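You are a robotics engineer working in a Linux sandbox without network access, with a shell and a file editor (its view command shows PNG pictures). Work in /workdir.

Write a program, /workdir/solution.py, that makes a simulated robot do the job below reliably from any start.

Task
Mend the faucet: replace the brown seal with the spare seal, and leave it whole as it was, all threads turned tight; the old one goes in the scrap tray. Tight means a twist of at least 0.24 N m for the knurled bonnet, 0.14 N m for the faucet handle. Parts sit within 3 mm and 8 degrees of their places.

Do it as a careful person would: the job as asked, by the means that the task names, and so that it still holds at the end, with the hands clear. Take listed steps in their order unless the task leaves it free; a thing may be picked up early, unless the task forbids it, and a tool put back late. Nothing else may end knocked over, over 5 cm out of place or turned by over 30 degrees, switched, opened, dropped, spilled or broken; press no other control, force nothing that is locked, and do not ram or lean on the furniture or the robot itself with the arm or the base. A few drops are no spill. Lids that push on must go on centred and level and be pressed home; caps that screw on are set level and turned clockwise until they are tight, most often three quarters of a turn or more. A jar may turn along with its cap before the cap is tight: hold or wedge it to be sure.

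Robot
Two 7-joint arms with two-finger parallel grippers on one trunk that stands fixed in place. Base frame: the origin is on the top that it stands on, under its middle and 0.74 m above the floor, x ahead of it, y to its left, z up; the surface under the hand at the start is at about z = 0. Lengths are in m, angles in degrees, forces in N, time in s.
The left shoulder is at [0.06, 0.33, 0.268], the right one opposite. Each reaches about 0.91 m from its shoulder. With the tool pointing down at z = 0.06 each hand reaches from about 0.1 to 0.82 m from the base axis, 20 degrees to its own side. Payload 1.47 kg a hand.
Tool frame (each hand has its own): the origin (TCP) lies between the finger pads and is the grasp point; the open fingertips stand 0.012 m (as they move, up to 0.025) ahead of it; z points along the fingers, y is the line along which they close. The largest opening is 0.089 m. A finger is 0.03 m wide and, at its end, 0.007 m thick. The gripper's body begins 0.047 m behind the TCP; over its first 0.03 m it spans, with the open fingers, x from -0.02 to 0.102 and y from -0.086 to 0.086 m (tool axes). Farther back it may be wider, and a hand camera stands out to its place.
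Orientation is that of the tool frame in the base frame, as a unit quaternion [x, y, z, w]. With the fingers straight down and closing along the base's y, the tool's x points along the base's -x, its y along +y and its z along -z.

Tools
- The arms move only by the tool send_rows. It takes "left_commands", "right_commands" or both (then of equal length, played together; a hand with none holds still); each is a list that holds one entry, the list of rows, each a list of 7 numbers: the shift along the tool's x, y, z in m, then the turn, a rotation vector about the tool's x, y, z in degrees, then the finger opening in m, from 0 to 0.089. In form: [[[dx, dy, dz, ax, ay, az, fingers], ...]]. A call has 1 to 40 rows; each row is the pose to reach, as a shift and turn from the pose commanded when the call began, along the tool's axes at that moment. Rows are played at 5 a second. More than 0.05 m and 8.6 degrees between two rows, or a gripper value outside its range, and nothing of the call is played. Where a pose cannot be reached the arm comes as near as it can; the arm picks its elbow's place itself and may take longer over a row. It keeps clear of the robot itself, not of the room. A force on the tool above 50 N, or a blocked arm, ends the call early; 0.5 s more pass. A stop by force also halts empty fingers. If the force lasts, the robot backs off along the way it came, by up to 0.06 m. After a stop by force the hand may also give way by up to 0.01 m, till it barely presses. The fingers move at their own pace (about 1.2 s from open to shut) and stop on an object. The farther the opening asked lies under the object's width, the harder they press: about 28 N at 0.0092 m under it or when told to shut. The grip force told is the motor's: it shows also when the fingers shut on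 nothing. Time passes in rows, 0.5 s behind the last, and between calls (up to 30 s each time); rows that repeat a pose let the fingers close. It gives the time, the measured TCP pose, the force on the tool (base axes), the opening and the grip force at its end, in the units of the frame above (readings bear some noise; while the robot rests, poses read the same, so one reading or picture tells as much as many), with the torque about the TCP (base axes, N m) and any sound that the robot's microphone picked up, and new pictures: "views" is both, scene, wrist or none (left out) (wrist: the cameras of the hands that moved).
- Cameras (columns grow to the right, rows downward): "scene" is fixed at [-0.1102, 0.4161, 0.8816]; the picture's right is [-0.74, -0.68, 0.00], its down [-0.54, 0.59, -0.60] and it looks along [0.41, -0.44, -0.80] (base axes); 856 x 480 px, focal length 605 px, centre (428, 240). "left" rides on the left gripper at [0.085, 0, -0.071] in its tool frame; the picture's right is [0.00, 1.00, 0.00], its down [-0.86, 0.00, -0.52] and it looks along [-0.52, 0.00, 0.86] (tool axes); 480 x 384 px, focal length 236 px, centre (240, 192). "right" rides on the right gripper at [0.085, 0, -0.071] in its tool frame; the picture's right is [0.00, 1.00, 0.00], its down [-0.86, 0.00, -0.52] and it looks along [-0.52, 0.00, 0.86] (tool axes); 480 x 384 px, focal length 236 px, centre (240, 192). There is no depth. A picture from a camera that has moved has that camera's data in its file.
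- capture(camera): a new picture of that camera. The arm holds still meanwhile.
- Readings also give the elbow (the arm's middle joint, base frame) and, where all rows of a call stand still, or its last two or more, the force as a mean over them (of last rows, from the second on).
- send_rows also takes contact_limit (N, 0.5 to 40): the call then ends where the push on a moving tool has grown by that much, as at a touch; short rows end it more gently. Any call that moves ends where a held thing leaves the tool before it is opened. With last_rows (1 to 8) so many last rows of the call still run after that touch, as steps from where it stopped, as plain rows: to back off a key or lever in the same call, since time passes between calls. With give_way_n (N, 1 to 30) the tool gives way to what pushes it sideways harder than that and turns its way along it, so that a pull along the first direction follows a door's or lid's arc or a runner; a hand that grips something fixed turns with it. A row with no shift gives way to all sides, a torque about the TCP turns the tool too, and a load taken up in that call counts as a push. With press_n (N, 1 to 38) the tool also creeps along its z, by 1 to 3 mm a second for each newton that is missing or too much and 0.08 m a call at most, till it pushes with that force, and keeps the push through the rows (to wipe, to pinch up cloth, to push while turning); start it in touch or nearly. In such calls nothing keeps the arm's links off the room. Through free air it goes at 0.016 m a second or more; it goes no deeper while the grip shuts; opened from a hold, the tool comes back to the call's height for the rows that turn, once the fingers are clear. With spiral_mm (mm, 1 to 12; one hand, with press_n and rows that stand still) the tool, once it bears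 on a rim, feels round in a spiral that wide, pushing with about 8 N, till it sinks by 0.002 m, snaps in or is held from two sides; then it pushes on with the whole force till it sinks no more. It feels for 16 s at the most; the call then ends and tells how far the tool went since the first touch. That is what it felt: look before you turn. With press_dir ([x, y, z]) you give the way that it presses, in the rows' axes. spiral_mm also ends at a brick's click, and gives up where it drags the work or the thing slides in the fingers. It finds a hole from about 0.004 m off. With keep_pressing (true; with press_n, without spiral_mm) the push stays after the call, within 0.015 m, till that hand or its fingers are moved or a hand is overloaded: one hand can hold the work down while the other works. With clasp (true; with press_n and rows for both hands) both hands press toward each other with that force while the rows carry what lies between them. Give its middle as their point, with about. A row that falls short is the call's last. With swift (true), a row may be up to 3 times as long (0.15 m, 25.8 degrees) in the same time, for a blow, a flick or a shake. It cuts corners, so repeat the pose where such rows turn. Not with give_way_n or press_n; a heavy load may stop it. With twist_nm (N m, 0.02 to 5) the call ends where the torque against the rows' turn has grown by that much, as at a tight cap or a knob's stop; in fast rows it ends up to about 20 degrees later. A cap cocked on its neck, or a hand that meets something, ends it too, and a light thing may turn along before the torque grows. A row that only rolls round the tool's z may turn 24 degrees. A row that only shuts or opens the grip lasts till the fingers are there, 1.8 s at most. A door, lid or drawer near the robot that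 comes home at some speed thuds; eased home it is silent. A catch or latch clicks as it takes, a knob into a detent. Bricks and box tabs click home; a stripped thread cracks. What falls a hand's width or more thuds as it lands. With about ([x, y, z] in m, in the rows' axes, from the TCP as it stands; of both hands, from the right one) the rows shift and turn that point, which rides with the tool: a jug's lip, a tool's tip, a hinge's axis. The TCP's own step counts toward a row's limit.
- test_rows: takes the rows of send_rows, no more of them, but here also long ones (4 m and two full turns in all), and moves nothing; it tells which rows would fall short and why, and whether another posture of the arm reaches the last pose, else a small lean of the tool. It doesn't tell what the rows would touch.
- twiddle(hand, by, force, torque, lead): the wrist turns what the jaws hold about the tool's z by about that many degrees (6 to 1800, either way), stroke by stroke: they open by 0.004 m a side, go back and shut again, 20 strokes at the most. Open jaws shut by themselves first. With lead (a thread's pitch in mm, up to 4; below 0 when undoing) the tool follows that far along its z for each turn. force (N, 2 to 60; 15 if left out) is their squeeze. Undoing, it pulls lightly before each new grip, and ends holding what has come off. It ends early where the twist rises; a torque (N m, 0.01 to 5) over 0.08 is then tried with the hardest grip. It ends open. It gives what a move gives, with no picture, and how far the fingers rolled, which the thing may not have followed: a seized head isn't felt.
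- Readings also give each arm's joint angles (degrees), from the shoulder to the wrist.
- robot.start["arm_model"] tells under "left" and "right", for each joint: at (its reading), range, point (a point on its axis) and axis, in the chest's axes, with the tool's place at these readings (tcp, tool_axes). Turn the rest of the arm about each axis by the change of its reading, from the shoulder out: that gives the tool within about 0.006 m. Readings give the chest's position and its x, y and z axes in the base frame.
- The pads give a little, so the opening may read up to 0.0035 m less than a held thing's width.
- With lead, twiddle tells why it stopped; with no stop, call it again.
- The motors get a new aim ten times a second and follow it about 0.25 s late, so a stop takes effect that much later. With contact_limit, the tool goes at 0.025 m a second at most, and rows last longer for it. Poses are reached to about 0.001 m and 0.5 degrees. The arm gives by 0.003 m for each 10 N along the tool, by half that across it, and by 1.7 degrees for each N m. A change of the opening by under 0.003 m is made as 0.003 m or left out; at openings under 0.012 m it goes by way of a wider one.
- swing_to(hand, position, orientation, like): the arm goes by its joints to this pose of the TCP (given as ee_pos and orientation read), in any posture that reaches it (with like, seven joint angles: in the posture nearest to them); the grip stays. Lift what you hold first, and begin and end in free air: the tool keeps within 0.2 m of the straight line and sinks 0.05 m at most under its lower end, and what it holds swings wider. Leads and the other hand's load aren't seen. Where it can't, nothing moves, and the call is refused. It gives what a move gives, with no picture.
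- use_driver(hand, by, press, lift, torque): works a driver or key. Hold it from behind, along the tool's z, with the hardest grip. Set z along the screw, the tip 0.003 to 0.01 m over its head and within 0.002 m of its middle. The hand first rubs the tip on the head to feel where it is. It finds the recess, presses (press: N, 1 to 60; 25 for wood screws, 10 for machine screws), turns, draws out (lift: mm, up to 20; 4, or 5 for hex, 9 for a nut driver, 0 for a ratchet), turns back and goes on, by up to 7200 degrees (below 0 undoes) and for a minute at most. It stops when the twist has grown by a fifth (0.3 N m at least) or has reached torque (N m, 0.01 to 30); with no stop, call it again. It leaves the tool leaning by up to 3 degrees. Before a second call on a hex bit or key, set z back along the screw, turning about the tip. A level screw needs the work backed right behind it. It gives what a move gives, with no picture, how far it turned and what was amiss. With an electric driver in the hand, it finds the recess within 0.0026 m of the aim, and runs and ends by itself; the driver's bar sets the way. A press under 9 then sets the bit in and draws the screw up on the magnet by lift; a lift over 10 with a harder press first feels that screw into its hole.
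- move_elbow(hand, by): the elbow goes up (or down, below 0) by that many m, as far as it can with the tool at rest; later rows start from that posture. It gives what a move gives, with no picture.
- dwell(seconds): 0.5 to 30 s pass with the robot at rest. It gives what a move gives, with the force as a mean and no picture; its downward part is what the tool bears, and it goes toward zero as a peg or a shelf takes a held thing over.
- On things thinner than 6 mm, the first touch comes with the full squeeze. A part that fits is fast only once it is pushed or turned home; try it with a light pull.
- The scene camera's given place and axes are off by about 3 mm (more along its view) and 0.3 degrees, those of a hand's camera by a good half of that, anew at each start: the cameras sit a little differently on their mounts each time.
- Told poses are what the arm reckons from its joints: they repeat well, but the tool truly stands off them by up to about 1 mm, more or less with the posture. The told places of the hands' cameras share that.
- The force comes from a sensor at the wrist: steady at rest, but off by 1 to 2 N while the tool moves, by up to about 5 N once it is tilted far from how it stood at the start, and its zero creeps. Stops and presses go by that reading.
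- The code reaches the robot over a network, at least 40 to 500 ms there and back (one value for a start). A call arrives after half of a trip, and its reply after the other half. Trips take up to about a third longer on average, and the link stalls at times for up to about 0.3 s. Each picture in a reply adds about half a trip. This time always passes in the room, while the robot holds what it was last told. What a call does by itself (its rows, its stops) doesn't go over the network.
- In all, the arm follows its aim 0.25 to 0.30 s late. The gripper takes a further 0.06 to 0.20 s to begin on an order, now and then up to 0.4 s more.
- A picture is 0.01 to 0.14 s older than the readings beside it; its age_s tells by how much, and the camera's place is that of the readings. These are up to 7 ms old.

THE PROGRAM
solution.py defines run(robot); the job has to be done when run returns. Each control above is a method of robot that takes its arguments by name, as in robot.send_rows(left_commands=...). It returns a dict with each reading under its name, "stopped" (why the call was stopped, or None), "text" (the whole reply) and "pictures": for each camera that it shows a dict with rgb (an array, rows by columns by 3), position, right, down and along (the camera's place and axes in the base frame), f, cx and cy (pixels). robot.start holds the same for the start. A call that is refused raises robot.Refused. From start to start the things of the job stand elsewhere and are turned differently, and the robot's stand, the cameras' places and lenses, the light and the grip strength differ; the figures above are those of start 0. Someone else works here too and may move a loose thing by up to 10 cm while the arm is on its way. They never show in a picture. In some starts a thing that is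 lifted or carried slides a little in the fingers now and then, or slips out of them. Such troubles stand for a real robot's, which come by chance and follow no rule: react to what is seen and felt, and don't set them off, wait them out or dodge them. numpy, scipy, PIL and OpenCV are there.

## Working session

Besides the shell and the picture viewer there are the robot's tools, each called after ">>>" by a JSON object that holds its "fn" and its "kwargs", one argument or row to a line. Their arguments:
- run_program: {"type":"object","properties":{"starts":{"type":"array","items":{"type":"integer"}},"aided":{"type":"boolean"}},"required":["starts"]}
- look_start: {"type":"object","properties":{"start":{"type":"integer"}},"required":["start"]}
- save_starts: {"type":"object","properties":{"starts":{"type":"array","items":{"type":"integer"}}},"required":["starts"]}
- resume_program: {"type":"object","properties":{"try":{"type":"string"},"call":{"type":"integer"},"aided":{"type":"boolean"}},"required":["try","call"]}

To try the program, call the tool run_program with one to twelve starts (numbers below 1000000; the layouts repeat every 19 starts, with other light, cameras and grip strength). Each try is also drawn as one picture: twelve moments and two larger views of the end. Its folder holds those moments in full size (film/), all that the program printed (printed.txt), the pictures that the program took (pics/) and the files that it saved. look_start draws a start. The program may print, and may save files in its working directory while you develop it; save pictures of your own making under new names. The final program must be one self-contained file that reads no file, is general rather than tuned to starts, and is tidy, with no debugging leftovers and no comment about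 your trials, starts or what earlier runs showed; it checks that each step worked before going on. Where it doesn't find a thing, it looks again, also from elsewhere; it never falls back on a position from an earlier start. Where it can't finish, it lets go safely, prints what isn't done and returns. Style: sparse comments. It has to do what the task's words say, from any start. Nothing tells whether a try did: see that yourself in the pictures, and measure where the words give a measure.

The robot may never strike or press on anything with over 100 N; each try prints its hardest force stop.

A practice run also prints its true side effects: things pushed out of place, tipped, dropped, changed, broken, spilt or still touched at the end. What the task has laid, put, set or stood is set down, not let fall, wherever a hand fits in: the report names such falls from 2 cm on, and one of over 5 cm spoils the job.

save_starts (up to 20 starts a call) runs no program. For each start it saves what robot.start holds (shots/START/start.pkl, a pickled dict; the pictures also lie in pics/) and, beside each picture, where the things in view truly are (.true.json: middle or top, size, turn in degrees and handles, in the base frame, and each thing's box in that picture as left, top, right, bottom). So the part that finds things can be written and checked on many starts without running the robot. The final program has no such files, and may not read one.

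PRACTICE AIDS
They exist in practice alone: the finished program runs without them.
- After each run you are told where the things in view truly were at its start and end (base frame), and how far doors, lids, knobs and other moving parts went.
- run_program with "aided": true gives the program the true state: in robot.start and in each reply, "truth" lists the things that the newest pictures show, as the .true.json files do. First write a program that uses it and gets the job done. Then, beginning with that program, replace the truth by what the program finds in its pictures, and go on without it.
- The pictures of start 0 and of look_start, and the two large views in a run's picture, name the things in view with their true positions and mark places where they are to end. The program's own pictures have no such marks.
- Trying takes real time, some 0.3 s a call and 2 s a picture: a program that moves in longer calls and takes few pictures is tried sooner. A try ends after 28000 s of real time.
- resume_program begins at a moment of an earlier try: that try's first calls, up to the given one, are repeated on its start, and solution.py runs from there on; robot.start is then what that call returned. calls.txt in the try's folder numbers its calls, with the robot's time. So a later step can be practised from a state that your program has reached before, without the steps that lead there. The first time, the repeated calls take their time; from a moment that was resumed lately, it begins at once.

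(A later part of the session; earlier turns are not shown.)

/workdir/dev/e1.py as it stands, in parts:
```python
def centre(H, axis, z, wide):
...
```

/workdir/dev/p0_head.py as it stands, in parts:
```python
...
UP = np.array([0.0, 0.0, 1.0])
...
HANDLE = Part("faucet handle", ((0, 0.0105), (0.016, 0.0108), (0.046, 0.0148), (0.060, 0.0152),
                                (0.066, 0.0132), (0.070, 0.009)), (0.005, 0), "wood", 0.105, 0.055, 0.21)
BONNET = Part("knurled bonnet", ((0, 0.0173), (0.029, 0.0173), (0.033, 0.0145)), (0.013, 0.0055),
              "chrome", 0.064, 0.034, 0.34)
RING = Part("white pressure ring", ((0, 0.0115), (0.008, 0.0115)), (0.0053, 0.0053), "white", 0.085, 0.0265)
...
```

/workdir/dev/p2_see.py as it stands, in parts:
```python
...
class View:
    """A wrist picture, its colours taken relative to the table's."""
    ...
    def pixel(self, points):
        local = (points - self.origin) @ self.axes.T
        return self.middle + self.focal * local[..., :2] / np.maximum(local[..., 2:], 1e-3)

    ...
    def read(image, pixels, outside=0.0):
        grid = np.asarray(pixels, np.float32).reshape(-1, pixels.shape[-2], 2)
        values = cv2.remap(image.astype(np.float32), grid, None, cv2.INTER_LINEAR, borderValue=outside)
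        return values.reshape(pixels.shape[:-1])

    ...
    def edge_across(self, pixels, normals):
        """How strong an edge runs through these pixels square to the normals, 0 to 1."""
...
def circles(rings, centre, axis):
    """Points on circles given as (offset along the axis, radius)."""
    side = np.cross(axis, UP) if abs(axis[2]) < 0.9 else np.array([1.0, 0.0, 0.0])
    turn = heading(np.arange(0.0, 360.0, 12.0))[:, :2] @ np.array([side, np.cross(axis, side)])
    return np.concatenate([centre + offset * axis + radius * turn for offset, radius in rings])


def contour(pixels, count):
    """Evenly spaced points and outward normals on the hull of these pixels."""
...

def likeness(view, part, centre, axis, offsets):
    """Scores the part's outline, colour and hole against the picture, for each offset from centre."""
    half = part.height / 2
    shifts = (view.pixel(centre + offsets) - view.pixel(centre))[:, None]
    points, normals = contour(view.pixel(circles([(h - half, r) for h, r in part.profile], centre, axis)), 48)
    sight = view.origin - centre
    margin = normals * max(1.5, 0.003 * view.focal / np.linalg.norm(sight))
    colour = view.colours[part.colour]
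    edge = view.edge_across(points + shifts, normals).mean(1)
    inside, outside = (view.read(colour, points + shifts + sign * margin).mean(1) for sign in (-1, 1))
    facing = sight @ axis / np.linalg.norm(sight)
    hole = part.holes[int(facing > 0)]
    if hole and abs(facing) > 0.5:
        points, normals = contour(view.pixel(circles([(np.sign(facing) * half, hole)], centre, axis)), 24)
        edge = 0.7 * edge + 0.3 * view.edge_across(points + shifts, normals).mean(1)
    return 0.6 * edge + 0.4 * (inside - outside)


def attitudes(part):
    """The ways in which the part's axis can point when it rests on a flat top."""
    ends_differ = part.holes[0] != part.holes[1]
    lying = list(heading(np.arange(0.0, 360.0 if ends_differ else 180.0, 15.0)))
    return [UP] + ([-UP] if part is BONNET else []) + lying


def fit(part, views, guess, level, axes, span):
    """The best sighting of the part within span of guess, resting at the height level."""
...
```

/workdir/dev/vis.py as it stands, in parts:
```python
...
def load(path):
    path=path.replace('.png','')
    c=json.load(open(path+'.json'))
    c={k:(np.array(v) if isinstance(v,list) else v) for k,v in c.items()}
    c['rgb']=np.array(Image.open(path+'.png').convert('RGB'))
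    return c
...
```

```bash
cd /workdir; cat dev/p3_job.py
```

```text
# The job

TRAVEL = 0.23
SURVEYS = [[((0.37, y, 0.40), 0, 25) for y in (0.27, 0.04, -0.2)],
           [((0.3, 0.22, 0.42), 20, 45), ((0.46, 0.1, 0.42), 0, 15), ((0.33, -0.15, 0.42), 30, 40)]]
LOW_LEAN, HIGH_LEAN = -30.0, 55.0
HAND_SHAPE = np.array(
    [(x, y, z) for x in (-0.015, 0.015) for y, z in ((0.033, 0.02), (0.045, -0.005), (0.068, -0.035), (0, -0.047))]
    + [(x, y, z) for x in (-0.03, 0.01, 0.045, 0.075, 0.105) for y in (0, 0.025, 0.05) for z in (-0.047, -0.09)]
    + [(x, y, z) for x, y in ((-0.05, 0), (0, 0.05), (0.05, 0)) for z in (-0.13, -0.16, -0.19, -0.22, -0.25)])
HAND_SHAPE = np.vstack([HAND_SHAPE, HAND_SHAPE * [1, -1, 1]])


def loose_fit(part):
    """An opening that clears the part on both sides."""
    return 2 * part.radius + 0.016


def grasp_pose(part, sighting, yaw, pitch):
    """Where the TCP goes so that the pads take the part deep while their tips just clear its support."""
    point = sighting.centre + sighting.axis * (part.waist - part.height / 2)
    room = point[2] - sighting.level - 0.0012
    lean = np.radians(abs(pitch))
    aside = 0.009 if pitch < 0 and room < 0.006 else 0.0
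    depth = min((room - (0.015 - aside) * np.sin(lean)) / np.cos(lean), 0.025)
    return point - tool_axes(yaw, pitch) @ [aside, 0.0, tip_reach(2 * part.radius) - depth]


class Job:
    def __init__(self, robot):
        self.left, self.right = Hand(robot, "left"), Hand(robot, "right")
        self.faucet = self.tray = self.room = self.before = None
        self.bias = np.zeros(3)
        self.mounted = [OLD_SEAL, RING, BONNET, HANDLE]
        self.places = {}        # where the loose parts were last seen or set down
        self.standing = set()   # those of them that stand ready on a free spot
        self.spoilt_spots = []

    # Room to move

    def use(self, hand):
        """Parks the other arm out of this one's way."""
        other = self.right if hand is self.left else self.left
        if not other.parked:
            other.swing((0.27, 0.56 * other.sign, 0.33), 90 * other.sign, 0)
            other.parked = True
        return hand

    def obstacles(self, but=None):
        """Upright cylinders as (place, radius, height)."""
        top = 0.178 if HANDLE in self.mounted else 0.124
        things = [(np.zeros(3), 0.06, 2.0), (self.faucet, 0.065, 0.08), (self.faucet, 0.02, top)]
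        return things + [(place, part.radius if part in self.standing else part.height / 2 + 0.005, part.height)
                         for part, place in self.places.items() if part is not but]

    def clearance(self, points, but=None):
        return np.min([np.maximum(apart(points, place) - radius, points[..., 2] - height).min(-1)
                       for place, radius, height in self.obstacles(but)], 0)

    def awkwardness(self, pos, yaw, pitch, but=None):
        """Low where the hand stays clear of things and on the robot's side of pos."""
        shape = HAND_SHAPE @ tool_axes(yaw, pitch).T
        gap = self.clearance(np.asarray(pos)[..., None, :] + shape, but)
        return shape[:, 0].max() + 10 * np.maximum(0.012 - gap, 0)

    def free_spots(self, part, near):
        """Bare places for the part where the left hand can later take it from two sides, best first."""
        outward = MAP - self.left.base
        usable = ((self.room >= 0.04) & (apart(MAP, self.faucet) < 0.32) & (apart(MAP, 0.0) > 0.17)
                  & (apart(outward, 0.0) > 0.22) & (apart(outward, 0.0) < 0.68) & (MAP[..., 0] > 0.1)
                  & (outward[..., 1] < -0.3 * outward[..., 0]) & (apart(MAP, self.right.base) > 0.17))
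        for other, place in self.places.items():
            if other is not part:
                usable &= apart(MAP, place) > (0.125 if HANDLE in (part, other) else 0.065)
        for place in self.spoilt_spots:
            usable &= apart(MAP, place) > 0.06
        spots = MAP[usable]
        cost = (apart(spots, self.faucet) + 0.5 * apart(spots, near) + 2 * np.maximum(0.055 - self.room[usable], 0)
                + np.maximum(spots[:, 0] - self.faucet[0] - 0.05, 0)
                + sum(self.awkwardness(spots + UP * part.grip, yaw, 0, part) for yaw in (0, 45, 90)))
        chosen = []
        for spot in spots[np.argsort(cost)]:
            if all(apart(spot, other) > 0.04 for other in chosen):
                chosen.append(spot)
                if len(chosen) == 8:
                    break
        return chosen

    def carry_height(self, part, start, end, yaw, pitch):
        """The lowest height for the TCP at which hand and part pass everything on the way."""
        load = lattice(0.03, 0.03) - UP * (part.grip + 0.008)
        shape = np.vstack([HAND_SHAPE @ tool_axes(yaw, pitch).T, load])
        path = np.linspace(flat(start), flat(end), 20)[:, None]
        for height in np.arange(part.grip + 0.04, TRAVEL, 0.01):
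            if self.clearance(path + shape + height * UP, part).min() > 0.006:
                return height
        return TRAVEL

    # Finding things

    def survey(self, poses):
        hand = self.use(self.left)
        hand.fingers(OPEN)
        views = []
        for pose in poses:
            hand.swing(*pose)
            views.append(hand.look())
        return views

    def locate_faucet(self):
        hand = self.left
        for poses in SURVEYS * 2:
            views = self.survey(poses)
            self.before = self.before or views
            far = find_faucet(views)
            if far is None:
                continue
            hand.swing(flat(far.centre) + 0.28 * UP, 0, 0)
            hand.to_height(HANDLE.seat + 0.14)
            near = fit(HANDLE, [hand.look()], far.centre, HANDLE.seat, [UP], 0.015)
            if near.score > 0.45:
                self.faucet = self.feel_axis(hand, HANDLE, flat(near.centre), HANDLE.seat + HANDLE.grip)
                if self.faucet is not None:
                    self.bias = flat(near.centre) - self.faucet
                    self.room = bare_room(self.before)
                    return
        raise Unfinished("the faucet was not found")

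    def feel_axis(self, hand, part, guess, height):
        """Grips a part on the faucet from two sides, twice; it pulls the hand onto its axis."""
        axis = guess.copy()
        hand.opening = loose_fit(part) + 0.006
        hand.follow(hand.way_over(axis + UP * (height + 0.045), 0, 0, TRAVEL))
        if hand.touch(height, 5.0, 0.005):
            return None
        for yaw in (90, 0, 90, 0):
            hand.go(axis + height * UP)
            hand.roll_to(yaw * hand.sign)
            held = hand.grip(part)
            across = flat(hand.axes[:, 1])
            axis += across * (across @ (hand.at - axis))
            hand.fingers(loose_fit(part))
            if not held:
                return None
        return axis

    def inspect(self, part, place):
        """A close look for the part at this place: the hand that looked, its view and the sighting."""
        hands = [self.left, self.right] if part is not OLD_SEAL else [self.right, self.left]
        for hand in hands:
            inward = bearing(place - hand.base) + 180
            poses = [(flat(place) + height * UP, hand.unwound(yaw, place), pitch) for height in (0.14, 0.21)
                     for yaw, pitch in [(turn, 0) for turn in range(0, 360, 45)] + [(inward, -25), (inward, 30)]]
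            poses.sort(key=lambda pose: self.awkwardness(*pose) + pose[0][2] + abs(pose[2]) / 300)
            if part in self.standing:
                poses.insert(0, (flat(place) + 0.14 * UP, 0, 0))
            self.use(hand)
            for pose in poses:
                way = hand.way_over(*pose, TRAVEL if apart(hand.pos, place) > 0.03 else pose[0][2])
                if hand.reaches(way):
                    hand.opening = 0.06
                    hand.follow(way)
                    view = hand.look()
                    sighting = find_loose(part, view, place)
                    return (hand, view, sighting) if sighting.score > RECOGNISED[part.colour] else None
        return None

    def find(self, part):
        """Looks where the part was last, then all over the table."""
        if part in self.places:
            found = self.inspect(part, self.places[part])
            if found:
                return found
            del self.places[part]
        self.standing.discard(part)
        for poses in SURVEYS * 2:
            views = self.survey(poses)
            before = self.before if poses is SURVEYS[0] and part is not SPARE else None
            places = [place for place in likely_places(part, views, before)
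                      if all(apart(place, known) > 0.022 for known in [self.faucet, *self.places.values()])]
            for place in places[:4]:
                found = self.inspect(part, place)
                if found:
                    return found
        raise Unfinished(f"the {part.name} was not found")

    def locate_tray(self):
        hand = self.use(self.right)
        hand.fingers(OPEN)
        if self.tray is None:
            guess = max((find_tray(self.before, (x, y), 0.1) for x in (0.2, 0.4) for y in (-0.4, -0.2)),
                        key=lambda sighting: sighting.score).centre
        else:
            guess = self.tray.centre
        for place in (guess, guess + [0.0, -0.12, 0.0], guess + [0.0, 0.12, 0.0], (0.3, -0.3), (0.3, -0.1)):
            hand.swing(flat(place) + 0.3 * UP, -45, 0)
            tray = find_tray([hand.look()], place, 0.12)
            if tray.score > 0.5:
                self.tray = tray
                return
        raise Unfinished("the scrap tray was not found")

    # Loose parts

    def lower(self, hand, part, pos, yaw, pitch, height):
        """Carries the held part over pos and lowers it by touch; False if it meets something too early."""
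        hand.follow(hand.way_over(pos + 0.014 * UP, yaw, pitch, height))
        if apart(hand.at, pos) > 0.01:
            return False
        hand.touch(pos[2] - 0.015, 3.0)
        return hand.at[2] < pos[2] + 0.0125

    def let_go(self, hand, part):
        hand.fingers(loose_fit(part))
        hand.go(hand.pos - 0.04 * hand.frame[:, 2])

    def set_aside(self, part):
        """Stands a part that has just come off the faucet on the table."""
        hand = self.left
        for spot in self.spots:
            pos = spot - hand.frame @ hand.hold
            if self.lower(hand, part, pos, 0, 0, SPINDLE_TOP + 0.018 - (hand.frame @ hand.hold)[2]):
                self.places[part] = flat(hand.held_point())
                self.standing.add(part)
                self.let_go(hand, part)
                return
            self.spoilt_spots.append(spot)
        raise Unfinished(f"no room to set the {part.name} down")

    def grasps(self, hand, part, view, sighting):
        """Ways to take the part as (yaw, pitch, pitch to set it down with), best first."""
        yaws = range(0, 360, 15)
        if sighting.axis[2] > 0.5:
            options = [(yaw, pitch, pitch) for yaw in yaws for pitch in (0, -15, -27)]
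        elif sighting.axis[2] < -0.5:
            options = [(yaw, LOW_LEAN, HIGH_LEAN) for yaw in yaws] + [(yaw, 0, 0) for yaw in yaws]
        else:
            top = bearing(sighting.axis)
            options = [(yaw, pitch, pitch) for yaw in (top, top + 180) for pitch in (0, -15, 25)]
            if part is not OLD_SEAL:
                options += [(yaw, LOW_LEAN, HIGH_LEAN) for yaw in ([top + 180] if part.torque else [top, top + 180])]

        def cost(option):
            yaw, pitch, final = option
            pos = grasp_pose(part, sighting, yaw, pitch)
            lanes = np.array([(x, side * (part.radius + y), 0.0) for x in np.arange(-0.018, 0.02, 0.003)
                              for y in (0.005, 0.008, 0.011, 0.014, 0.017) for side in (-1, 1)])
            lanes = flat(sighting.centre) + lanes @ tool_axes(yaw).T + UP * (sighting.level + 0.003)
            clutter = np.percentile(view.sample(view.edges, lanes), 92)
            return (self.awkwardness(pos, yaw, pitch, part) + 0.6 * min(clutter, 0.2)
                    + (-0.12 if final != pitch else abs(pitch) / 300))

        return [(hand.unwound(yaw, sighting.centre), pitch, final) for yaw, pitch, final in sorted(options, key=cost)]

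    def seize(self, hand, part, sighting, yaw, pitch):
        """Goes down round the part by touch and grips it."""
        pos = grasp_pose(part, sighting, yaw, pitch)
        hand.opening = loose_fit(part) + 0.004
        hand.follow(hand.way_over(pos + UP * (2 * part.resting(sighting.axis) + 0.025), yaw, pitch, hand.pos[2]))
        on_support = part is not HANDLE or abs(sighting.axis[2]) < 0.5
        if hand.touch(pos[2] - (0.004 + sighting.level if on_support else 0.0), 3.0, 0.005):
            blocked = hand.at[2] > pos[2] + 0.004
            hand.to_height(hand.at[2] + 0.0028)
        else:
            blocked = False
        if not blocked and hand.grip(part):
            hand.note(sighting.centre + UP * (hand.at[2] - pos[2]))
            return True
        hand.fingers(loose_fit(part) + 0.004)
        hand.to_height(pos[2] + 0.11)
        return False

    def landings(self, hand, part, sighting, yaw, pitch, final):
        """Poses in which the part, so taken, comes down on a free spot, best first."""
        pos = grasp_pose(part, sighting, yaw, pitch)
        into_tool = tool_axes(yaw, pitch).T
        found = []
        for rank, spot in enumerate(self.spots):
            for turn in range(0, 360, 30):
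                frame = tool_axes(turn, final)
                axis = frame @ into_tool @ sighting.axis
                end = spot + UP * part.resting(axis) - frame @ into_tool @ (sighting.centre - pos)
                turn = hand.unwound(turn, spot)
                cost = self.awkwardness(end, turn, final, part) + 0.01 * rank + abs(turn - yaw) / 2000
                if abs(axis[2]) < 0.5:
                    cost += self.awkwardness(end, bearing(axis) + 180, LOW_LEAN, part)
                found.append((cost, (end, turn, final)))
        return [pose for _, pose in sorted(found, key=lambda entry: entry[0])]

    def shift(self, part, hand, view, sighting, tried):
        """Takes a part from wherever it lies to a free spot, turning it toward upright where it can."""
        self.spots = self.free_spots(part, sighting.centre)
        for hand in [hand] + [other for other in (self.left, self.right) if other is not hand]:
            for yaw, pitch, final in self.grasps(hand, part, view, sighting):
                pos = grasp_pose(part, sighting, yaw, pitch)
                if any(apart(pos, at) < 0.01 and abs(yaw - turn) < 25 for at, turn in tried):
                    continue
                if not 0.09 < apart(pos, hand.base) < 0.8:
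                    continue
                self.use(hand)
                down = hand.way_over(pos, yaw, pitch, TRAVEL if apart(hand.pos, pos) > 0.05 else hand.pos[2])
                if not hand.reaches(down):
                    continue
                for end in self.landings(hand, part, sighting, yaw, pitch, final)[:12]:
                    height = max(self.carry_height(part, pos, end[0], *pose) for pose in ((yaw, pitch), end[1:]))
                    onward = [(flat(pos) + height * UP, yaw, pitch), (flat(end[0]) + height * UP, *end[1:]), end]
                    if hand.reaches(down + onward):
                        break
                else:
                    continue
                hand.follow(down[:2])
                if not self.seize(hand, part, sighting, yaw, pitch):
                    tried.append((pos, yaw))
                    return
                if not self.lower(hand, part, *end, height):
                    self.spoilt_spots.append(end[0])
                    self.lower(hand, part, pos, yaw, pitch, height)
                else:
                    self.standing.add(part)
                self.places[part] = flat(hand.held_point())
                self.let_go(hand, part)
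                return
        raise Unfinished(f"the {part.name} lies out of reach")

    def make_ready(self, part):
        """Sees to it that the part stands upright on a free spot; gives the place of its axis."""
        tried = []
        for _ in range(12):
            hand, view, sighting = self.find(part)
            seen = flat(sighting.centre) - self.bias
            if part in self.standing and sighting.axis[2] > 0.5 and apart(seen, self.places[part]) < 0.015:
                return self.places[part] if apart(seen, self.places[part]) < 0.002 else seen
            self.standing.discard(part)
            self.places[part] = seen
            try:
                self.shift(part, hand, view, sighting, tried)
            except Dropped:
                self.back_off()
        raise Unfinished(f"the {part.name} could not be stood up")

    def take(self, part):
        """Picks a part up straight, knowing where its axis lies in the fingers."""
        hand = self.left
        for _ in range(4):
            place = self.make_ready(part)
            hand.opening = loose_fit(part) + 0.004
            hand.go(place + UP * (part.grip + part.height + 0.012), 0 if part is HANDLE else 90, 0)
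            if hand.touch(part.grip, 4.0, 0.005):
                hand.to_height(hand.at[2] + 0.002)
            if part is HANDLE:
                hand.settle(place)
            elif hand.grip(part):
                # Each grip slides the part to the middle along the line on which the fingers close.
                place[0] = hand.at[0]
                hand.fingers(loose_fit(part))
                hand.roll_to(0)
            if hand.at[2] < part.grip + 0.005 and hand.grip(part):
                if part is not HANDLE:
                    place[1] = hand.at[1]
                hand.note(place)
                del self.places[part]
                self.standing.discard(part)
                return
            self.back_off()
        raise Unfinished(f"the {part.name} could not be picked up")

    def back_off(self):
        for hand in (self.left, self.right):
            if not hand.parked:
                hand.fingers(max(hand.opening, 0.045))
                hand.to_height(max(hand.pos[2], TRAVEL))

    # On the faucet

    def feel_top(self, hand, axis, force=4.0):
        """Lowers the fingertips on both sides of the spindle; gives the height at which they meet something."""
        start = (0.178 if HANDLE in self.mounted else 0.124) + 0.035
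        hand.follow(hand.way_over(axis + start * UP, 0, 0, start if apart(hand.pos, axis) < 0.01 else TRAVEL))
        hand.fingers(0.015)
        hand.touch(0.095, force, 0.005)
        top = hand.at[2] - tip_reach(0.015)
        hand.to_height(hand.at[2] + 0.004)
        return top

    def hold_on_faucet(self, hand, part, axis, bottom):
        """Grips a part that sits on the faucet with its bottom at this height."""
        height = bottom + part.grip
        if apart(hand.pos, axis) > 0.01:
            hand.opening = loose_fit(part)
            hand.follow(hand.way_over(axis + UP * (height + 0.03), 0, 0, TRAVEL))
        elif hand.opening < loose_fit(part):
            hand.fingers(loose_fit(part))
        hand.go(axis + height * UP, 0, 0, step=0.015)
        hand.settle(axis)
        if not hand.grip(part):
            raise Dropped
        hand.note(axis + bottom * UP)

    def unscrew(self, part):
        """Half turns until a light pull lifts the held part."""
        hand = self.left
        for _ in range(18):
            height = hand.pos[2]
            if not hand.touch(height + 0.008, 4.0, 0.003):
                return
            hand.to_height(height, step=0.004)
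            hand.go(hand.pos + 0.0007 * UP, 180, turn=20.0)
            hand.fingers(loose_fit(part))
            hand.roll_to(0)
            if not hand.grip(part):
                raise Dropped
            hand.note(self.faucet + UP * (hand.at[2] - part.grip))
        raise Unfinished(f"the {part.name} does not unscrew")

    def take_off(self, part):
        hand, bottom = self.use(self.left), part.seat
        for _ in range(4):
            self.spots = self.free_spots(part, self.faucet)
            try:
                self.hold_on_faucet(hand, part, self.faucet, bottom)
                if part.torque:
                    self.unscrew(part)
                if hand.touch(hand.pos[2] + SPINDLE_TOP + 0.006 - hand.held_point()[2], 15.0, 0.005):
                    raise Dropped
                self.mounted.remove(part)
                self.set_aside(part)
                break
            except Dropped:
                self.back_off()
                if part not in self.mounted:
                    self.mounted.append(part)
                bottom = self.feel_top(hand, self.faucet) - part.height
                if bottom < part.seat - 0.002:
                    self.mounted.remove(part)
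                    break
        else:
            raise Unfinished(f"the {part.name} does not come off")
        self.make_ready(part)

    def pull_seal(self, hand, axis):
        """Works the old seal up and off the spindle; False if it is not on it."""
        bottom = self.feel_top(hand, axis) - OLD_SEAL.height
        if bottom < OLD_SEAL.seat - 0.004:
            return False
        self.hold_on_faucet(hand, OLD_SEAL, axis, max(bottom, OLD_SEAL.seat))
        twists = int(np.ceil((SPINDLE_TOP + 0.01 - bottom) / 0.012)) * 2
        hand.follow([(hand.pos + 0.006 * (k + 1) * UP, 0 if k % 2 else 60 * hand.sign, 0) for k in range(twists)],
                    turn=5.1)
        if hand.stopped:
            raise Dropped
        return True

    def lay_in_tray(self, hand):
        """Sets the held seal on the tray's floor; True if the tray is seen round it afterwards."""
        yaw = min((hand.unwound(bearing(self.tray.axis) + turn, self.tray.centre) for turn in (0, 90, 180, 270)),
                  key=lambda turn: abs(turn - hand.yaw))
        pos = flat(self.tray.centre) + 0.004 * UP - tool_axes(yaw, hand.pitch) @ hand.hold
        if not self.lower(hand, OLD_SEAL, pos, yaw, hand.pitch, max(hand.pos[2], 0.16)):
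            hand.touch(0.02)
        self.places[OLD_SEAL] = flat(hand.held_point())
        self.let_go(hand, OLD_SEAL)
        self.locate_tray()
        return apart(self.tray.centre, self.places[OLD_SEAL]) < 0.028

    def scrap_seal(self):
        self.locate_tray()
        hand, tried = self.right, []
        axis = self.feel_axis(hand, OLD_SEAL, self.faucet, OLD_SEAL.seat + OLD_SEAL.grip)
        if axis is None:
            raise Unfinished("the brown seal could not be gripped")
        for _ in range(10):
            try:
                if OLD_SEAL in self.mounted:
                    held = self.pull_seal(self.use(hand), axis)
                    if not held:
                        self.mounted.remove(OLD_SEAL)
                        continue
                else:
                    finder, view, sighting = self.find(OLD_SEAL)
                    held = False
                if held and self.lay_in_tray(hand):
                    self.mounted = []
                    return
            except Dropped:
                self.back_off()
        raise Unfinished("the brown seal did not get into the tray")

    def thread_on(self, part):
        """Feels the held part's hole onto the spindle with light straight touches."""
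        hand = self.left
        entry = SPINDLE_TOP - (part.height - 0.004 if part is BONNET else 0.0)
        grip = -(hand.frame @ hand.hold)[2]
        hand.follow(hand.way_over(self.faucet + UP * (SPINDLE_TOP + 0.011) - hand.frame @ hand.hold, 0, 0,
                                  SPINDLE_TOP + 0.018 + grip))
        hand.settle(self.faucet, hand.hold)
        offsets = lattice(0.003, 0.0002)
        chance = np.exp(-(offsets ** 2).sum(1) / (2 * 0.001 ** 2))
        for _ in range(16):
            hand.touch(grip + max(part.seat - 0.002, entry - 0.02), 14.0 if part is SPARE else 4.0, 0.003)
            tried, depth = flat(hand.held_point()) - self.faucet, entry + grip - hand.at[2]
            if depth > (0.004 if part is HANDLE else 0.008):
                return True
            if hand.touch(hand.at[2] + 0.004, 5.0, 0.003) and part.torque:
                hand.touch(hand.at[2] - 0.005)
                return True
            chance *= 1 - 0.9 * np.exp(-((offsets - tried) ** 2).sum(1) / (2 * 0.0006 ** 2))
            hand.go(hand.pos + flat(self.faucet + offsets[chance.argmax()] - hand.held_point()))
        return False

    def screw_tight(self, part):
        """Half turns until the twist rises, then small steps up to the part's torque."""
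        hand = self.left
        snug = False
        for _ in range(16):
            height = hand.pos[2]
            hand.fingers(loose_fit(part))
            hand.roll_to(180)
            hand.settle(self.faucet)
            zero = hand.twist
            if not hand.grip(part):
                raise Dropped
            if not snug:
                snug = not hand.go(hand.pos - 0.0022 * UP, 0, turn=12.0, twist_nm=0.07)
                if not snug:
                    hand.to_height(height - 0.0007)
                    continue
            while hand.yaw > -10:
                hand.go(yaw=hand.yaw - 3)
                if hand.twist - zero > part.torque:
                    return True
        return False

    def put_on(self, part):
        hand = self.left
        for _ in range(5):
            try:
                if part not in self.mounted:
                    self.take(part)
                    if not self.thread_on(part):
                        self.spots = self.free_spots(part, self.faucet)
                        self.set_aside(part)
                        continue
                    self.mounted.append(part)
                    if part is not SPARE:
                        hand.touch(part.seat + part.grip - 0.002, 8.0)
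                if part.torque and not self.screw_tight(part):
                    raise Unfinished(f"the {part.name} does not get tight")
                hand.fingers(loose_fit(part))
                top = self.feel_top(hand, self.faucet, 32.0 if part is SPARE else 4.0)
                if abs(top - part.seat - part.height) < 0.003:
                    return
                raise Unfinished(f"the {part.name} does not sit home")
            except Dropped:
                self.back_off()
        raise Unfinished(f"the {part.name} does not go on")

    def mend(self):
        self.locate_faucet()
        self.make_ready(SPARE)
        for part in (HANDLE, BONNET, RING):
            self.take_off(part)
        self.scrap_seal()
        for part in (SPARE, RING, BONNET, HANDLE):
            self.use(self.left)
            self.put_on(part)


RECOGNISED = {"wood": 0.5, "chrome": 0.5, "white": 0.6, "dark": 0.5, "red": 0.6}


def run(robot):
    job = Job(robot)
    try:
        job.mend()
        print("The faucet is mended.")
    except Unfinished as reason:
        print("Not finished:", reason)
    job.back_off()
```

```bash
cd /workdir; ls runs/024_start0 runs/024_start0/pics | head -80; grep -n "#\|==" runs/024_start0/log.txt | head -60; cat dev/data.py dev/crop.py dev/mont.py dev/vis.py dev/t1.py
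```

```text
runs/024_start0:
calls.txt
film
film.png
log.txt
pics
printed.txt
solution.py

runs/024_start0/pics:
000_left.json
000_left.png
000_right.json
000_right.png
000_scene.json
000_scene.png
005_left.json
005_left.png
007_left.json
007_left.png
010_left.json
010_left.png
014_left.json
014_left.png
042_left.json
042_left.png
044_left.json
044_left.png
047_left.json
047_left.png
051_left.json
051_left.png
068_left.json
068_left.png
131_left.json
131_left.png
199_left.json
199_left.png
215_left.json
215_left.png
230_left.json
230_left.png
245_left.json
245_left.png
261_left.json
261_left.png
277_left.json
277_left.png
293_left.json
293_left.png
305_left.json
305_left.png
319_left.json
319_left.png
334_left.json
334_left.png
356_left.json
356_left.png
393_right.json
393_right.png
8:  # find_faucet 0.66 [269.8, 46.6, 140.0] ax[0.0, 0.0, 1.0] lv0.105 0.1s
11:== feel_axis faucet handle
30:== feel_axis -> [269.9  44.9   0. ]
36:  # likely_places spare seal[[0.264, 0.303], [0.618, 0.246], [0.618, 0.12], [0.618, 0.336], [0.252, -0.033]] 0.0s
38:  # find_loose spare seal 0.99 [263.3, 300.7, 14.5] ax[0.0, 0.0, 1.0] lv0.01 0.2s
39:== shift spare seal
49:== shift -> None
51:  # find_loose spare seal 1.00 [139.6, 114.8, 4.5] ax[0.0, 0.0, 1.0] lv0.0 0.1s
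52:== take_off faucet handle
103:  # find_loose faucet handle 0.78 [255.8, -73.6, 35.0] ax[0.0, 0.0, 1.0] lv0.0 0.2s
104:== take_off -> None
105:== take_off knurled bonnet
163:  # find_loose knurled bonnet 0.55 [143.4, -116.7, 17.3] ax[0.36, 0.93, 0.0] lv0.0 0.2s
164:== shift knurled bonnet
174:== shift -> None
176:  # find_loose knurled bonnet 0.53 [144.1, -119.4, 17.3] ax[0.41, 0.91, 0.0] lv0.0 0.2s
177:== shift knurled bonnet
187:== shift -> None
189:  # find_loose knurled bonnet 0.54 [143.9, -118.8, 17.3] ax[0.16, 0.99, 0.0] lv0.0 0.2s
190:== shift knurled bonnet
200:== shift -> None
202:  # find_loose knurled bonnet 0.56 [143.9, -117.5, 17.3] ax[-0.0, -1.0, 0.0] lv0.0 0.2s
203:== shift knurled bonnet
213:== shift -> None
215:  # find_loose knurled bonnet 0.55 [142.9, -118.5, 17.3] ax[0.41, 0.91, 0.0] lv0.0 0.2s
216:== shift knurled bonnet
226:== shift -> None
228:  # find_loose knurled bonnet 0.52 [143.6, -118.9, 17.3] ax[-0.0, -1.0, 0.0] lv0.0 0.2s
229:== shift knurled bonnet
239:== shift -> None
241:  # find_loose knurled bonnet 0.54 [143.6, -118.1, 17.3] ax[0.36, 0.93, 0.0] lv0.0 0.2s
242:== shift knurled bonnet
248:== DROPPED in shift
252:  # find_loose knurled bonnet 0.52 [151.5, -119.4, 17.3] ax[-0.0, -1.0, 0.0] lv0.0 0.2s
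253:== shift knurled bonnet
259:== DROPPED in shift
263:  # find_loose knurled bonnet 0.54 [161.9, -114.0, 17.3] ax[0.5, 0.87, 0.0] lv0.0 0.2s
264:== shift knurled bonnet
274:== shift -> None
276:  # find_loose knurled bonnet 0.52 [144.2, -120.5, 17.3] ax[0.0, 1.0, 0.0] lv0.0 0.2s
277:== shift knurled bonnet
289:== shift -> None
291:  # find_loose knurled bonnet 0.55 [150.4, -122.9, 17.3] ax[0.31, 0.95, 0.0] lv0.0 0.2s
292:== shift knurled bonnet
301:== shift -> None
305:  # find_loose knurled bonnet 0.50 [170.2, -163.2, 17.3] ax[-0.16, 0.99, 0.0] lv0.0 0.2s
306:== shift knurled bonnet
315:== shift -> None
import glob,json,numpy as np,sys
sys.path.insert(0,'/workdir/dev')
from vis import load,proj
def survey_sets():
    for d in sorted(glob.glob('/workdir/runs/02[12]_start*')):
        L=sorted(glob.glob(d+'/pics/*_left.png'))[1:]; R=sorted(glob.glob(d+'/pics/*_right.png'))[1:]
        yield d[-2:],json.load(open(d+'/seen.json')),[load(p) for p in L],[load(p) for p in R]
import sys
from PIL import Image, ImageDraw
out=sys.argv[1]; cols=int(sys.argv[2]); sc=float(sys.argv[3]); box=tuple(map(int,sys.argv[4].split(','))); fs=sys.argv[5:]
ims=[Image.open(f).convert('RGB').crop(box) for f in fs]
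ims=[i.resize((int(i.width*sc),int(i.height*sc)),Image.LANCZOS) for i in ims]
w,h=ims[0].size
M=Image.new('RGB',(w*cols,h*((len(ims)+cols-1)//cols)))
for k,i in enumerate(ims):
    ImageDraw.Draw(i).text((3,3),'/'.join(fs[k].split('/')[-3::2]),fill=(0,255,0))
    M.paste(i,((k%cols)*w,(k//cols)*h))
M.save(out)
import sys,glob
from PIL import Image, ImageDraw
out=sys.argv[1]; cols=int(sys.argv[2]); sc=float(sys.argv[3]); fs=sys.argv[4:]
ims=[Image.open(f).convert('RGB') for f in fs]
ims=[i.resize((int(i.width*sc),int(i.height*sc)),Image.LANCZOS) for i in ims]
w=max(i.width for i in ims);h=max(i.height for i in ims)
M=Image.new('RGB',(w*cols,h*((len(ims)+cols-1)//cols)))
for k,i in enumerate(ims):
    ImageDraw.Draw(i).text((3,3),'/'.join(fs[k].split('/')[-3::2]),fill=(0,255,0))
    M.paste(i,((k%cols)*w,(k//cols)*h))
M.save(out)
import json, numpy as np, cv2
from PIL import Image
def load(path):
    path=path.replace('.png','')
    c=json.load(open(path+'.json'))
    c={k:(np.array(v) if isinstance(v,list) else v) for k,v in c.items()}
    c['rgb']=np.array(Image.open(path+'.png').convert('RGB'))
    return c
def proj(c,P):
    d=np.asarray(P,float)-c['position']
    z=d@c['along']
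    return np.stack([c['cx']+c['f']*(d@c['right'])/z, c['cy']+c['f']*(d@c['down'])/z],-1)
def ortho(c,cx,cy,w,h,z,res):
    xs=cx+h/2-np.arange(int(h/res))*res; ys=cy+w/2-np.arange(int(w/res))*res
    X,Y=np.meshgrid(xs,ys,indexing='ij')
    uv=proj(c,np.stack([X,Y,np.full_like(X,z)],-1)).astype(np.float32)
    return cv2.remap(c['rgb'],uv[...,0]-.5,uv[...,1]-.5,cv2.INTER_CUBIC),xs,ys
import sys,time; sys.path.insert(0,'dev')
from data import *
exec(open('dev/p0_head.py').read()); exec(open('dev/p2_see.py').read())
ims=[]
for s,seen,L,R in survey_sets():
    V=[View(p) for p in L]; f=np.array(seen['faucet handle']['centre']); sp=np.array(seen['spare seal']['centre']); tr=np.array(seen['scrap tray']['centre'])
    t=time.time(); a=find_faucet(V[:3]); t1=time.time()-t
    b=fit(HANDLE,[V[3]],a.centre,HANDLE.seat,[UP],0.015)
    ev=np.mean([v.sample(v.colours['red'],MAP+0.008*UP) for v in V[:3]],0)
    c=sorted([fit(SPARE,V[:3],p,0.003,[UP],0.012) for p in peaks(ev,0.0115,5)],key=lambda x:-x.score)
    t=time.time(); d=fit(SPARE,[V[4]],c[0].centre,round(sp[2]-.005,3),attitudes(SPARE),0.02); t2=time.time()-t
    t=time.time(); e=find_tray([View(R[0])],tr+[.02,.03,0],0.12); t3=time.time()-t
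    r=lambda x,y:f"{x.score:.2f} {np.round((x.centre-y)[:2]*1000,1)}"
    print(s,'far',r(a,f),'near',r(b,f),'| spare',r(c[0],sp),[round(float(x.score),2) for x in c[1:3]],r(d,sp),d.axis[2],'| tray',r(e,tr),round(bearing(e.axis)),f'{t1:.1f} {t2:.1f} {t3:.1f}')
    room=bare_room(V[:3]); im=np.dstack([np.clip(room/0.07,0,1)*255]*3).astype(np.uint8); im[room>0.045,0]=0
    for P,col in((f,(0,0,255)),(sp,(255,0,255)),(tr,(255,0,0))): cv2.circle(im,(int((P[1]+.6)/CELL),int((P[0]+.12)/CELL)),4,col,-1)
    ims.append(im)
ims+=[ims[0]*0]
cv2.imwrite('pics/m.png',np.vstack([np.hstack(ims[k:k+4]) for k in range(0,20,4)]))
```

```bash
cd /workdir; P=runs/024_start0/pics; python3 dev/crop.py pics/a.png 4 2 140,70,340,240 $P/199_left.png $P/215_left.png $P/230_left.png $P/261_left.png $P/293_left.png $P/319_left.png $P/334_left.png $P/356_left.png; python3 dev/mont.py pics/b.png 3 1.1 $P/199_left.png runs/020_start0/pics/237_left.png runs/020_start0/pics/260_left.png
```

```text
(no output)
```

View /workdir/pics/a.png

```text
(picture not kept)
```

View /workdir/pics/b.png

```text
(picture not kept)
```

```bash
cd /workdir; python3 - <<'E'
import re
s=open('dev/p2_see.py').read()
a=s.index('def likeness'); b=s.index('def attitudes')
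s=s[:a]+'''def likeness(view, part, centre, axis, offsets):
    """Scores the part's outline, colour and hole against the picture, for each offset from centre."""
    shifts = (view.pixel(centre + offsets) - view.pixel(centre))[:, None]
    sight = view.origin - centre
    margin = max(1.5, 0.003 * view.focal / np.linalg.norm(sight))

    def trace(rings, image):
        points, normals = contour(view.pixel(circles([(h - part.height / 2, r) for h, r in rings], centre, axis)), 40)
        inside, outside = (view.read(image, points + shifts + sign * margin * normals).mean(1) for sign in (-1, 1))
        return view.edge_across(points + shifts, normals).mean(1), inside - outside

    facing = sight @ axis / np.linalg.norm(sight)
    end = part.profile[-int(facing > 0)]
    hole = [(end[0], part.holes[int(facing > 0)])]
    if part is BONNET and abs(axis[2]) > 0.5:
        # Its side then mirrors the table, and only the upper end shows.
        rim, (edge, contrast) = trace([end], view.edges)[0], trace(hole, -view.tone[..., 0])
        return 0.4 * rim + 0.3 * edge + 0.3 * np.tanh(contrast / 0.4)
    edge, contrast = trace(part.profile, view.colours[part.colour])
    if hole[0][1] and abs(facing) > 0.5 and part is not BONNET:
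        edge = 0.7 * edge + 0.3 * trace(hole, view.edges)[0]
    return 0.6 * edge + 0.4 * contrast


'''+s[b:]
open('dev/p2_see.py','w').write(s)
s=open('dev/p0_head.py').read()
s=s.replace("((0, 0.0173), (0.029, 0.0173), (0.033, 0.0145))","((0, 0.0173), (0.031, 0.0173), (0.033, 0.0165))")
open('dev/p0_head.py','w').write(s)
E
cat > dev/t2.py <<'E'
import sys,time; sys.path.insert(0,'dev')
from data import *
exec(open('dev/p0_head.py').read()); exec(open('dev/p2_see.py').read())
def show(part,f,g):
    v=View(load(f)); g=np.array(g)
    out=[]
    for ax in ([UP],[-UP],attitudes(part)[2 if part is BONNET else 1:]):
        s=fit(part,[v],g,0.0,ax,0.025); out.append(f"{s.score:.2f} {np.round(s.centre[:2]*1000,1)} {np.round(s.axis[:2],2)}")
    print(f[-20:],part.name[:6],' | '.join(out))
for k in (199,215,261,319,356): show(BONNET,f'runs/024_start0/pics/{k}_left.png',(.145,-.118,0))
for k in (237,260):
    show(BONNET,f'runs/020_start0/pics/{k}_left.png',(.258,-.114,0))
    show(HANDLE,f'runs/020_start0/pics/{k}_left.png',(.248,-.054,0))
show(RING,f'runs/020_start0/pics/260_left.png',(.2,-.105,0))
E
python3 dev/t2.py; grep -n "knurl" runs/024_start0/log.txt | sed -n '30,60p' | cut -c1-200 | head -20
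```

```text
t0/pics/199_left.png knurle 0.95 [ 137.2 -115.6] [0. 0.] | 0.31 [ 136.7 -115.8] [-0. -0.] | 0.53 [ 143.2 -117.4] [-0.36 -0.93]
t0/pics/215_left.png knurle 0.94 [ 137.7 -118. ] [0. 0.] | 0.33 [ 132.2 -126.5] [-0. -0.] | 0.51 [ 143.8 -119.8] [0.31 0.95]
t0/pics/261_left.png knurle 0.94 [ 136.8 -117.4] [0. 0.] | 0.32 [ 131.4 -126.1] [-0. -0.] | 0.52 [ 142.8 -118.2] [0.31 0.95]
t0/pics/319_left.png knurle 0.95 [ 155.4 -115. ] [0. 0.] | 0.29 [ 127.5 -117.6] [-0. -0.] | 0.51 [ 161.9 -115.4] [-0.21 -0.98]
t0/pics/356_left.png knurle 0.94 [ 144.4 -121.1] [0. 0.] | 0.33 [ 134.6 -125.5] [-0. -0.] | 0.52 [ 150.1 -123.1] [-0.31 -0.95]
t0/pics/237_left.png knurle 0.62 [ 249.8 -113.2] [0. 0.] | 0.45 [ 237.1 -115.2] [-0. -0.] | 0.70 [ 257.4 -113.4] [ 0.54 -0.84]
t0/pics/237_left.png faucet 0.51 [243.7 -46.9] [0. 0.] | 0.55 [247.2 -49.3] [-0. -0.] | 0.77 [248.2 -51.8] [-0.71 -0.71]
t0/pics/260_left.png knurle 0.72 [ 250.7 -115.4] [0. 0.] | 0.44 [ 249. -116.] [-0. -0.] | 0.72 [ 257.6 -113.4] [ 0.5  -0.87]
t0/pics/260_left.png faucet 0.41 [236.4 -45.7] [0. 0.] | 0.44 [241.3 -44.4] [-0. -0.] | 0.75 [248.2 -51.2] [-0.67 -0.74]
t0/pics/260_left.png white  0.98 [ 200.6 -103.6] [0. 0.] | 0.98 [ 200.6 -103.6] [-0. -0.] | 0.72 [ 195.5 -103.8] [1.   0.05]
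196:314.4 l lower<shift<make_ready [137.8, -119.9, 40.2] y90 w34.7 F[0.2, 0.6, -0.5] t0.01  | knurl [138, -119, 31] y143 t0
197:316.2 l to_height<touch<lower [137.7, -120.2, 25.4] y90 w34.7 F[0.5, 0.5, 0.2] t0.0 the force on the tool changed by a | knurl [138, -119, 17] y143 t0
202:  # find_loose knurled bonnet 0.56 [143.9, -117.5, 17.3] ax[-0.0, -1.0, 0.0] lv0.0 0.2s
203:== shift knurled bonnet
208:336.7 l fingers<grip<seize [143.2, -115.5, 25.5] y-90 w34.3 F[-1.3, -0.7, 2.8] t0.01  | knurl [144, -119, 17] y142 t0
209:338.1 l lower<shift<make_ready [137.7, -114.0, 39.1] y-90 w34.3 F[0.1, 0.3, -0.5] t0.0  | knurl [138, -118, 30] y142 t0
210:339.9 l to_height<touch<lower [137.4, -115.9, 25.2] y-90 w34.3 F[0.1, 0.7, 0.4] t0.01 the force on the tool changed by a | knurl [137, -119, 17] y142 t0
211:341.6 l fingers<let_go<shift [138.1, -115.2, 25.6] y-90 w50.7 F[0.3, 0.5, 0.1] t0.0  | knurl [138, -119, 17] y142 t0
215:  # find_loose knurled bonnet 0.55 [142.9, -118.5, 17.3] ax[0.41, 0.91, 0.0] lv0.0 0.2s
216:== shift knurled bonnet
221:357.2 l fingers<grip<seize [142.1, -120.7, 25.1] y66 w33.7 F[0.2, 1.2, 0.5] t0.01  | knurl [142, -121, 17] y141 t0
222:359.4 l lower<shift<make_ready [136.9, -118.9, 39.4] y90 w33.7 F[0.4, 0.4, -1.0] t-0.01  | knurl [137, -120, 31] y165 t0
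223:361.2 l to_height<touch<lower [137.9, -119.8, 25.1] y90 w33.7 F[0.0, 0.0, 0.7] t-0.01 the force on the tool changed by a | knurl [138, -121, 17] y165 t0
224:362.8 l fingers<let_go<shift [137.9, -119.8, 25.0] y90 w50.3 F[0.0, 0.4, 0.2] t-0.01  | knurl [138, -120, 17] y165 t0
228:  # find_loose knurled bonnet 0.52 [143.6, -118.9, 17.3] ax[-0.0, -1.0, 0.0] lv0.0 0.2s
229:== shift knurled bonnet
234:378.9 l fingers<grip<seize [143.3, -116.9, 25.4] y-90 w33.7 F[-0.9, -0.5, 2.8] t-0.02  | knurl [143, -120, 17] y165 t0
235:380.4 l lower<shift<make_ready [137.6, -114.7, 39.4] y-90 w33.7 F[-0.2, 0.5, -0.9] t0.0  | knurl [138, -118, 31] y165 t0
236:382.1 l to_height<touch<lower [138.0, -115.3, 25.2] y-90 w33.7 F[0.1, 0.4, 0.2] t0.0 the force on the tool changed by a | knurl [138, -119, 17] y165 t0
241:  # find_loose knurled bonnet 0.54 [143.6, -118.1, 17.3] ax[0.36, 0.93, 0.0] lv0.0 0.2s
```

```bash
cd /workdir; python3 - <<'E'
s=open('dev/p2_see.py').read()
s=s.replace('''        rim, (edge, contrast) = trace([end], view.edges)[0], trace(hole, -view.tone[..., 0])
        return 0.4 * rim + 0.3 * edge + 0.3 * np.tanh(contrast / 0.4)
''','''        rim, (edge, contrast) = trace([end], view.edges)[0], trace(hole, -view.tone[..., 0])
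        face = view.read(view.edges, view.pixel(circles([(axis[2] * part.height / 2, 0.0105)], centre, axis)) + shifts)
        return 0.4 * rim + 0.3 * edge + 0.3 * np.tanh(contrast / 0.4) - 0.4 * np.tanh(face / 0.2).mean(1)
''')
open('dev/p2_see.py','w').write(s)
E
python3 dev/t2.py; python3 dev/crop.py pics/a.png 3 4 190,90,330,200 runs/020_start0/pics/237_left.png runs/020_start0/pics/260_left.png runs/024_start0/pics/199_left.png
```

```text
t0/pics/199_left.png knurle 0.90 [ 137.2 -115.6] [0. 0.] | 0.26 [ 136.7 -115.8] [-0. -0.] | 0.53 [ 143.2 -117.4] [-0.36 -0.93]
t0/pics/215_left.png knurle 0.89 [ 138.1 -117.8] [0. 0.] | 0.25 [ 137.7 -118.2] [-0. -0.] | 0.51 [ 143.8 -119.8] [0.31 0.95]
t0/pics/261_left.png knurle 0.89 [ 136.8 -117.4] [0. 0.] | 0.26 [ 136.5 -117.6] [-0. -0.] | 0.52 [ 142.8 -118.2] [0.31 0.95]
t0/pics/319_left.png knurle 0.90 [ 155.4 -115. ] [0. 0.] | 0.21 [ 127.3 -117.6] [-0. -0.] | 0.51 [ 161.9 -115.4] [-0.21 -0.98]
t0/pics/356_left.png knurle 0.89 [ 144.4 -121.1] [0. 0.] | 0.25 [ 144.  -121.5] [-0. -0.] | 0.52 [ 150.1 -123.1] [-0.31 -0.95]
t0/pics/237_left.png knurle 0.41 [ 251.1 -115.6] [0. 0.] | 0.28 [ 237.5 -116.4] [-0. -0.] | 0.70 [ 257.4 -113.4] [ 0.54 -0.84]
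t0/pics/237_left.png faucet 0.51 [243.7 -46.9] [0. 0.] | 0.55 [247.2 -49.3] [-0. -0.] | 0.77 [248.2 -51.8] [-0.71 -0.71]
t0/pics/260_left.png knurle 0.48 [ 250.3 -115.4] [0. 0.] | 0.25 [235.2 -92.5] [-0. -0.] | 0.72 [ 257.6 -113.4] [ 0.5  -0.87]
t0/pics/260_left.png faucet 0.41 [236.4 -45.7] [0. 0.] | 0.44 [241.3 -44.4] [-0. -0.] | 0.75 [248.2 -51.2] [-0.67 -0.74]
t0/pics/260_left.png white  0.98 [ 200.6 -103.6] [0. 0.] | 0.98 [ 200.6 -103.6] [-0. -0.] | 0.72 [ 195.5 -103.8] [1.   0.05]
```

View /workdir/pics/a.png

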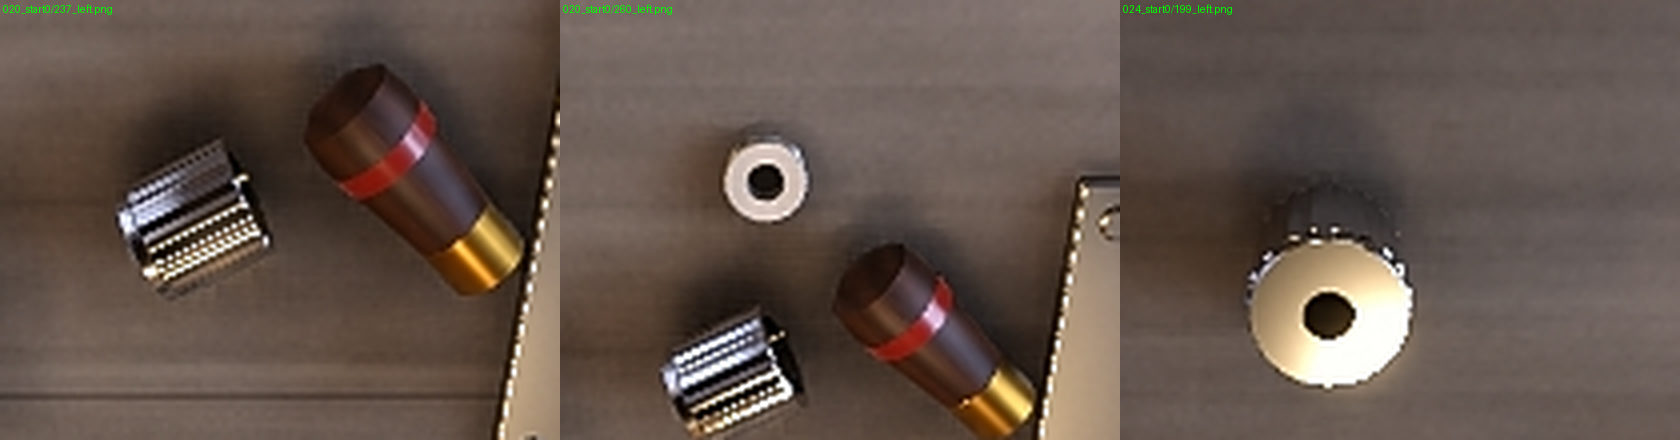

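```bash
cd /workdir; ls runs/016_start19; head -c 1500 runs/016_start19/log.txt; echo; cat runs/016_start19/printed.txt | head -20; tail -40 runs/016_start19/solution.py
```

```text
calls.txt
film
film.png
pics
printed.txt
solution.py

spare at [0.264 0.3   0.015] 4.6
[8.8] grip left p=[0.2642 0.3001 0.0364] yaw=-0.1 w=0.0189 gf=10.0 F=[-0.1 -0.6 -0.4] T=[ 0.09 -0.01  0.  ] stop=
0 9.7 [  -0.   -0.  -22. -165.    0.] 0.0189 None
def truth(r):
    t = r.get("truth")
    return t

def show(r, side="left"):
    o = "right" if side=="left" else "left"
    print(" | ".join(l for l in r["text"].split("\n") if not l.startswith((o,"chest",side+"_elbow",side+"_orient"))))
    for t in r.get("truth") or []:
        if t["name"] not in ("scrap","faucet leaflet","scrap tray"): print("    ",t["name"],t["centre"],t["size"],t["yaw"],t["tilt"],t["foot_top_z"])

def settle(H,p,R=None,n=2,**kw):
    R = H.R if R is None else R
    r=H.go(p,R,**kw)
    return r

def tr(r,*names):
    for t in r.get("truth") or []:
        if any(n in t["name"] for n in names): print("      ",t["name"],t["centre"],t["yaw"],t["tilt"],t["foot_top_z"])

def T(r,n):
    for t in r.get("truth") or []:
        if n in t["name"]: return t
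def run(robot):
    L = Hand(robot, "left"); R=Hand(robot,"right")
    R.go([0.3,-0.4,0.35])
    r=L.go([0.3,0.3,0.2],grip=0.05,views="wrist")
    t=T(r,"spare"); p=np.array(t["centre"]); print("spare at",p,r["time_s"])
    r=L.go(p+[0,0,0.06],grip=0.036); t=T(r,"spare"); p2=np.array(t["centre"])
    if np.abs(p2-p).max()>0.002: print("MOVED",p2,r["time_s"]); p=p2; L.go(p+[0,0,0.06])
    L.go(p+[0,0,0.0215])
    r=L.send([[0,0,0,0,0,0,0.015]]*3); L.log("grip")
    last=None
    way=[p+[0,0,0.035],[0.33,0.38,0.05],[0.33,0.2,0.05],[0.33,0.38,0.05],[0.33,0.2,0.05],[0.33,0.2,0.15]]+[[0.33,0.38,0.15],[0.33,0.2,0.15]]*8
    for k,w in enumerate(way):
        r=L.go(w,down()); t=T(r,"spare")
        rel=np.r_[(np.array(t["centre"])-L.p)*1000,t["yaw"],t["tilt"]]
        if last is None or np.abs(rel-last).max()>1.6 or r["stopped"]:
            print(k,r["time_s"],np.round(rel),L.width,r["stopped"] and r["stopped"][:60]); last=rel
        if r["stopped"]:
            print(r["text"][-200:]); r=robot.dwell(seconds=3); print(T(r,"spare")); breakhead: cannot open 'runs/016_start19/log.txt' for reading: No such file or directory
```

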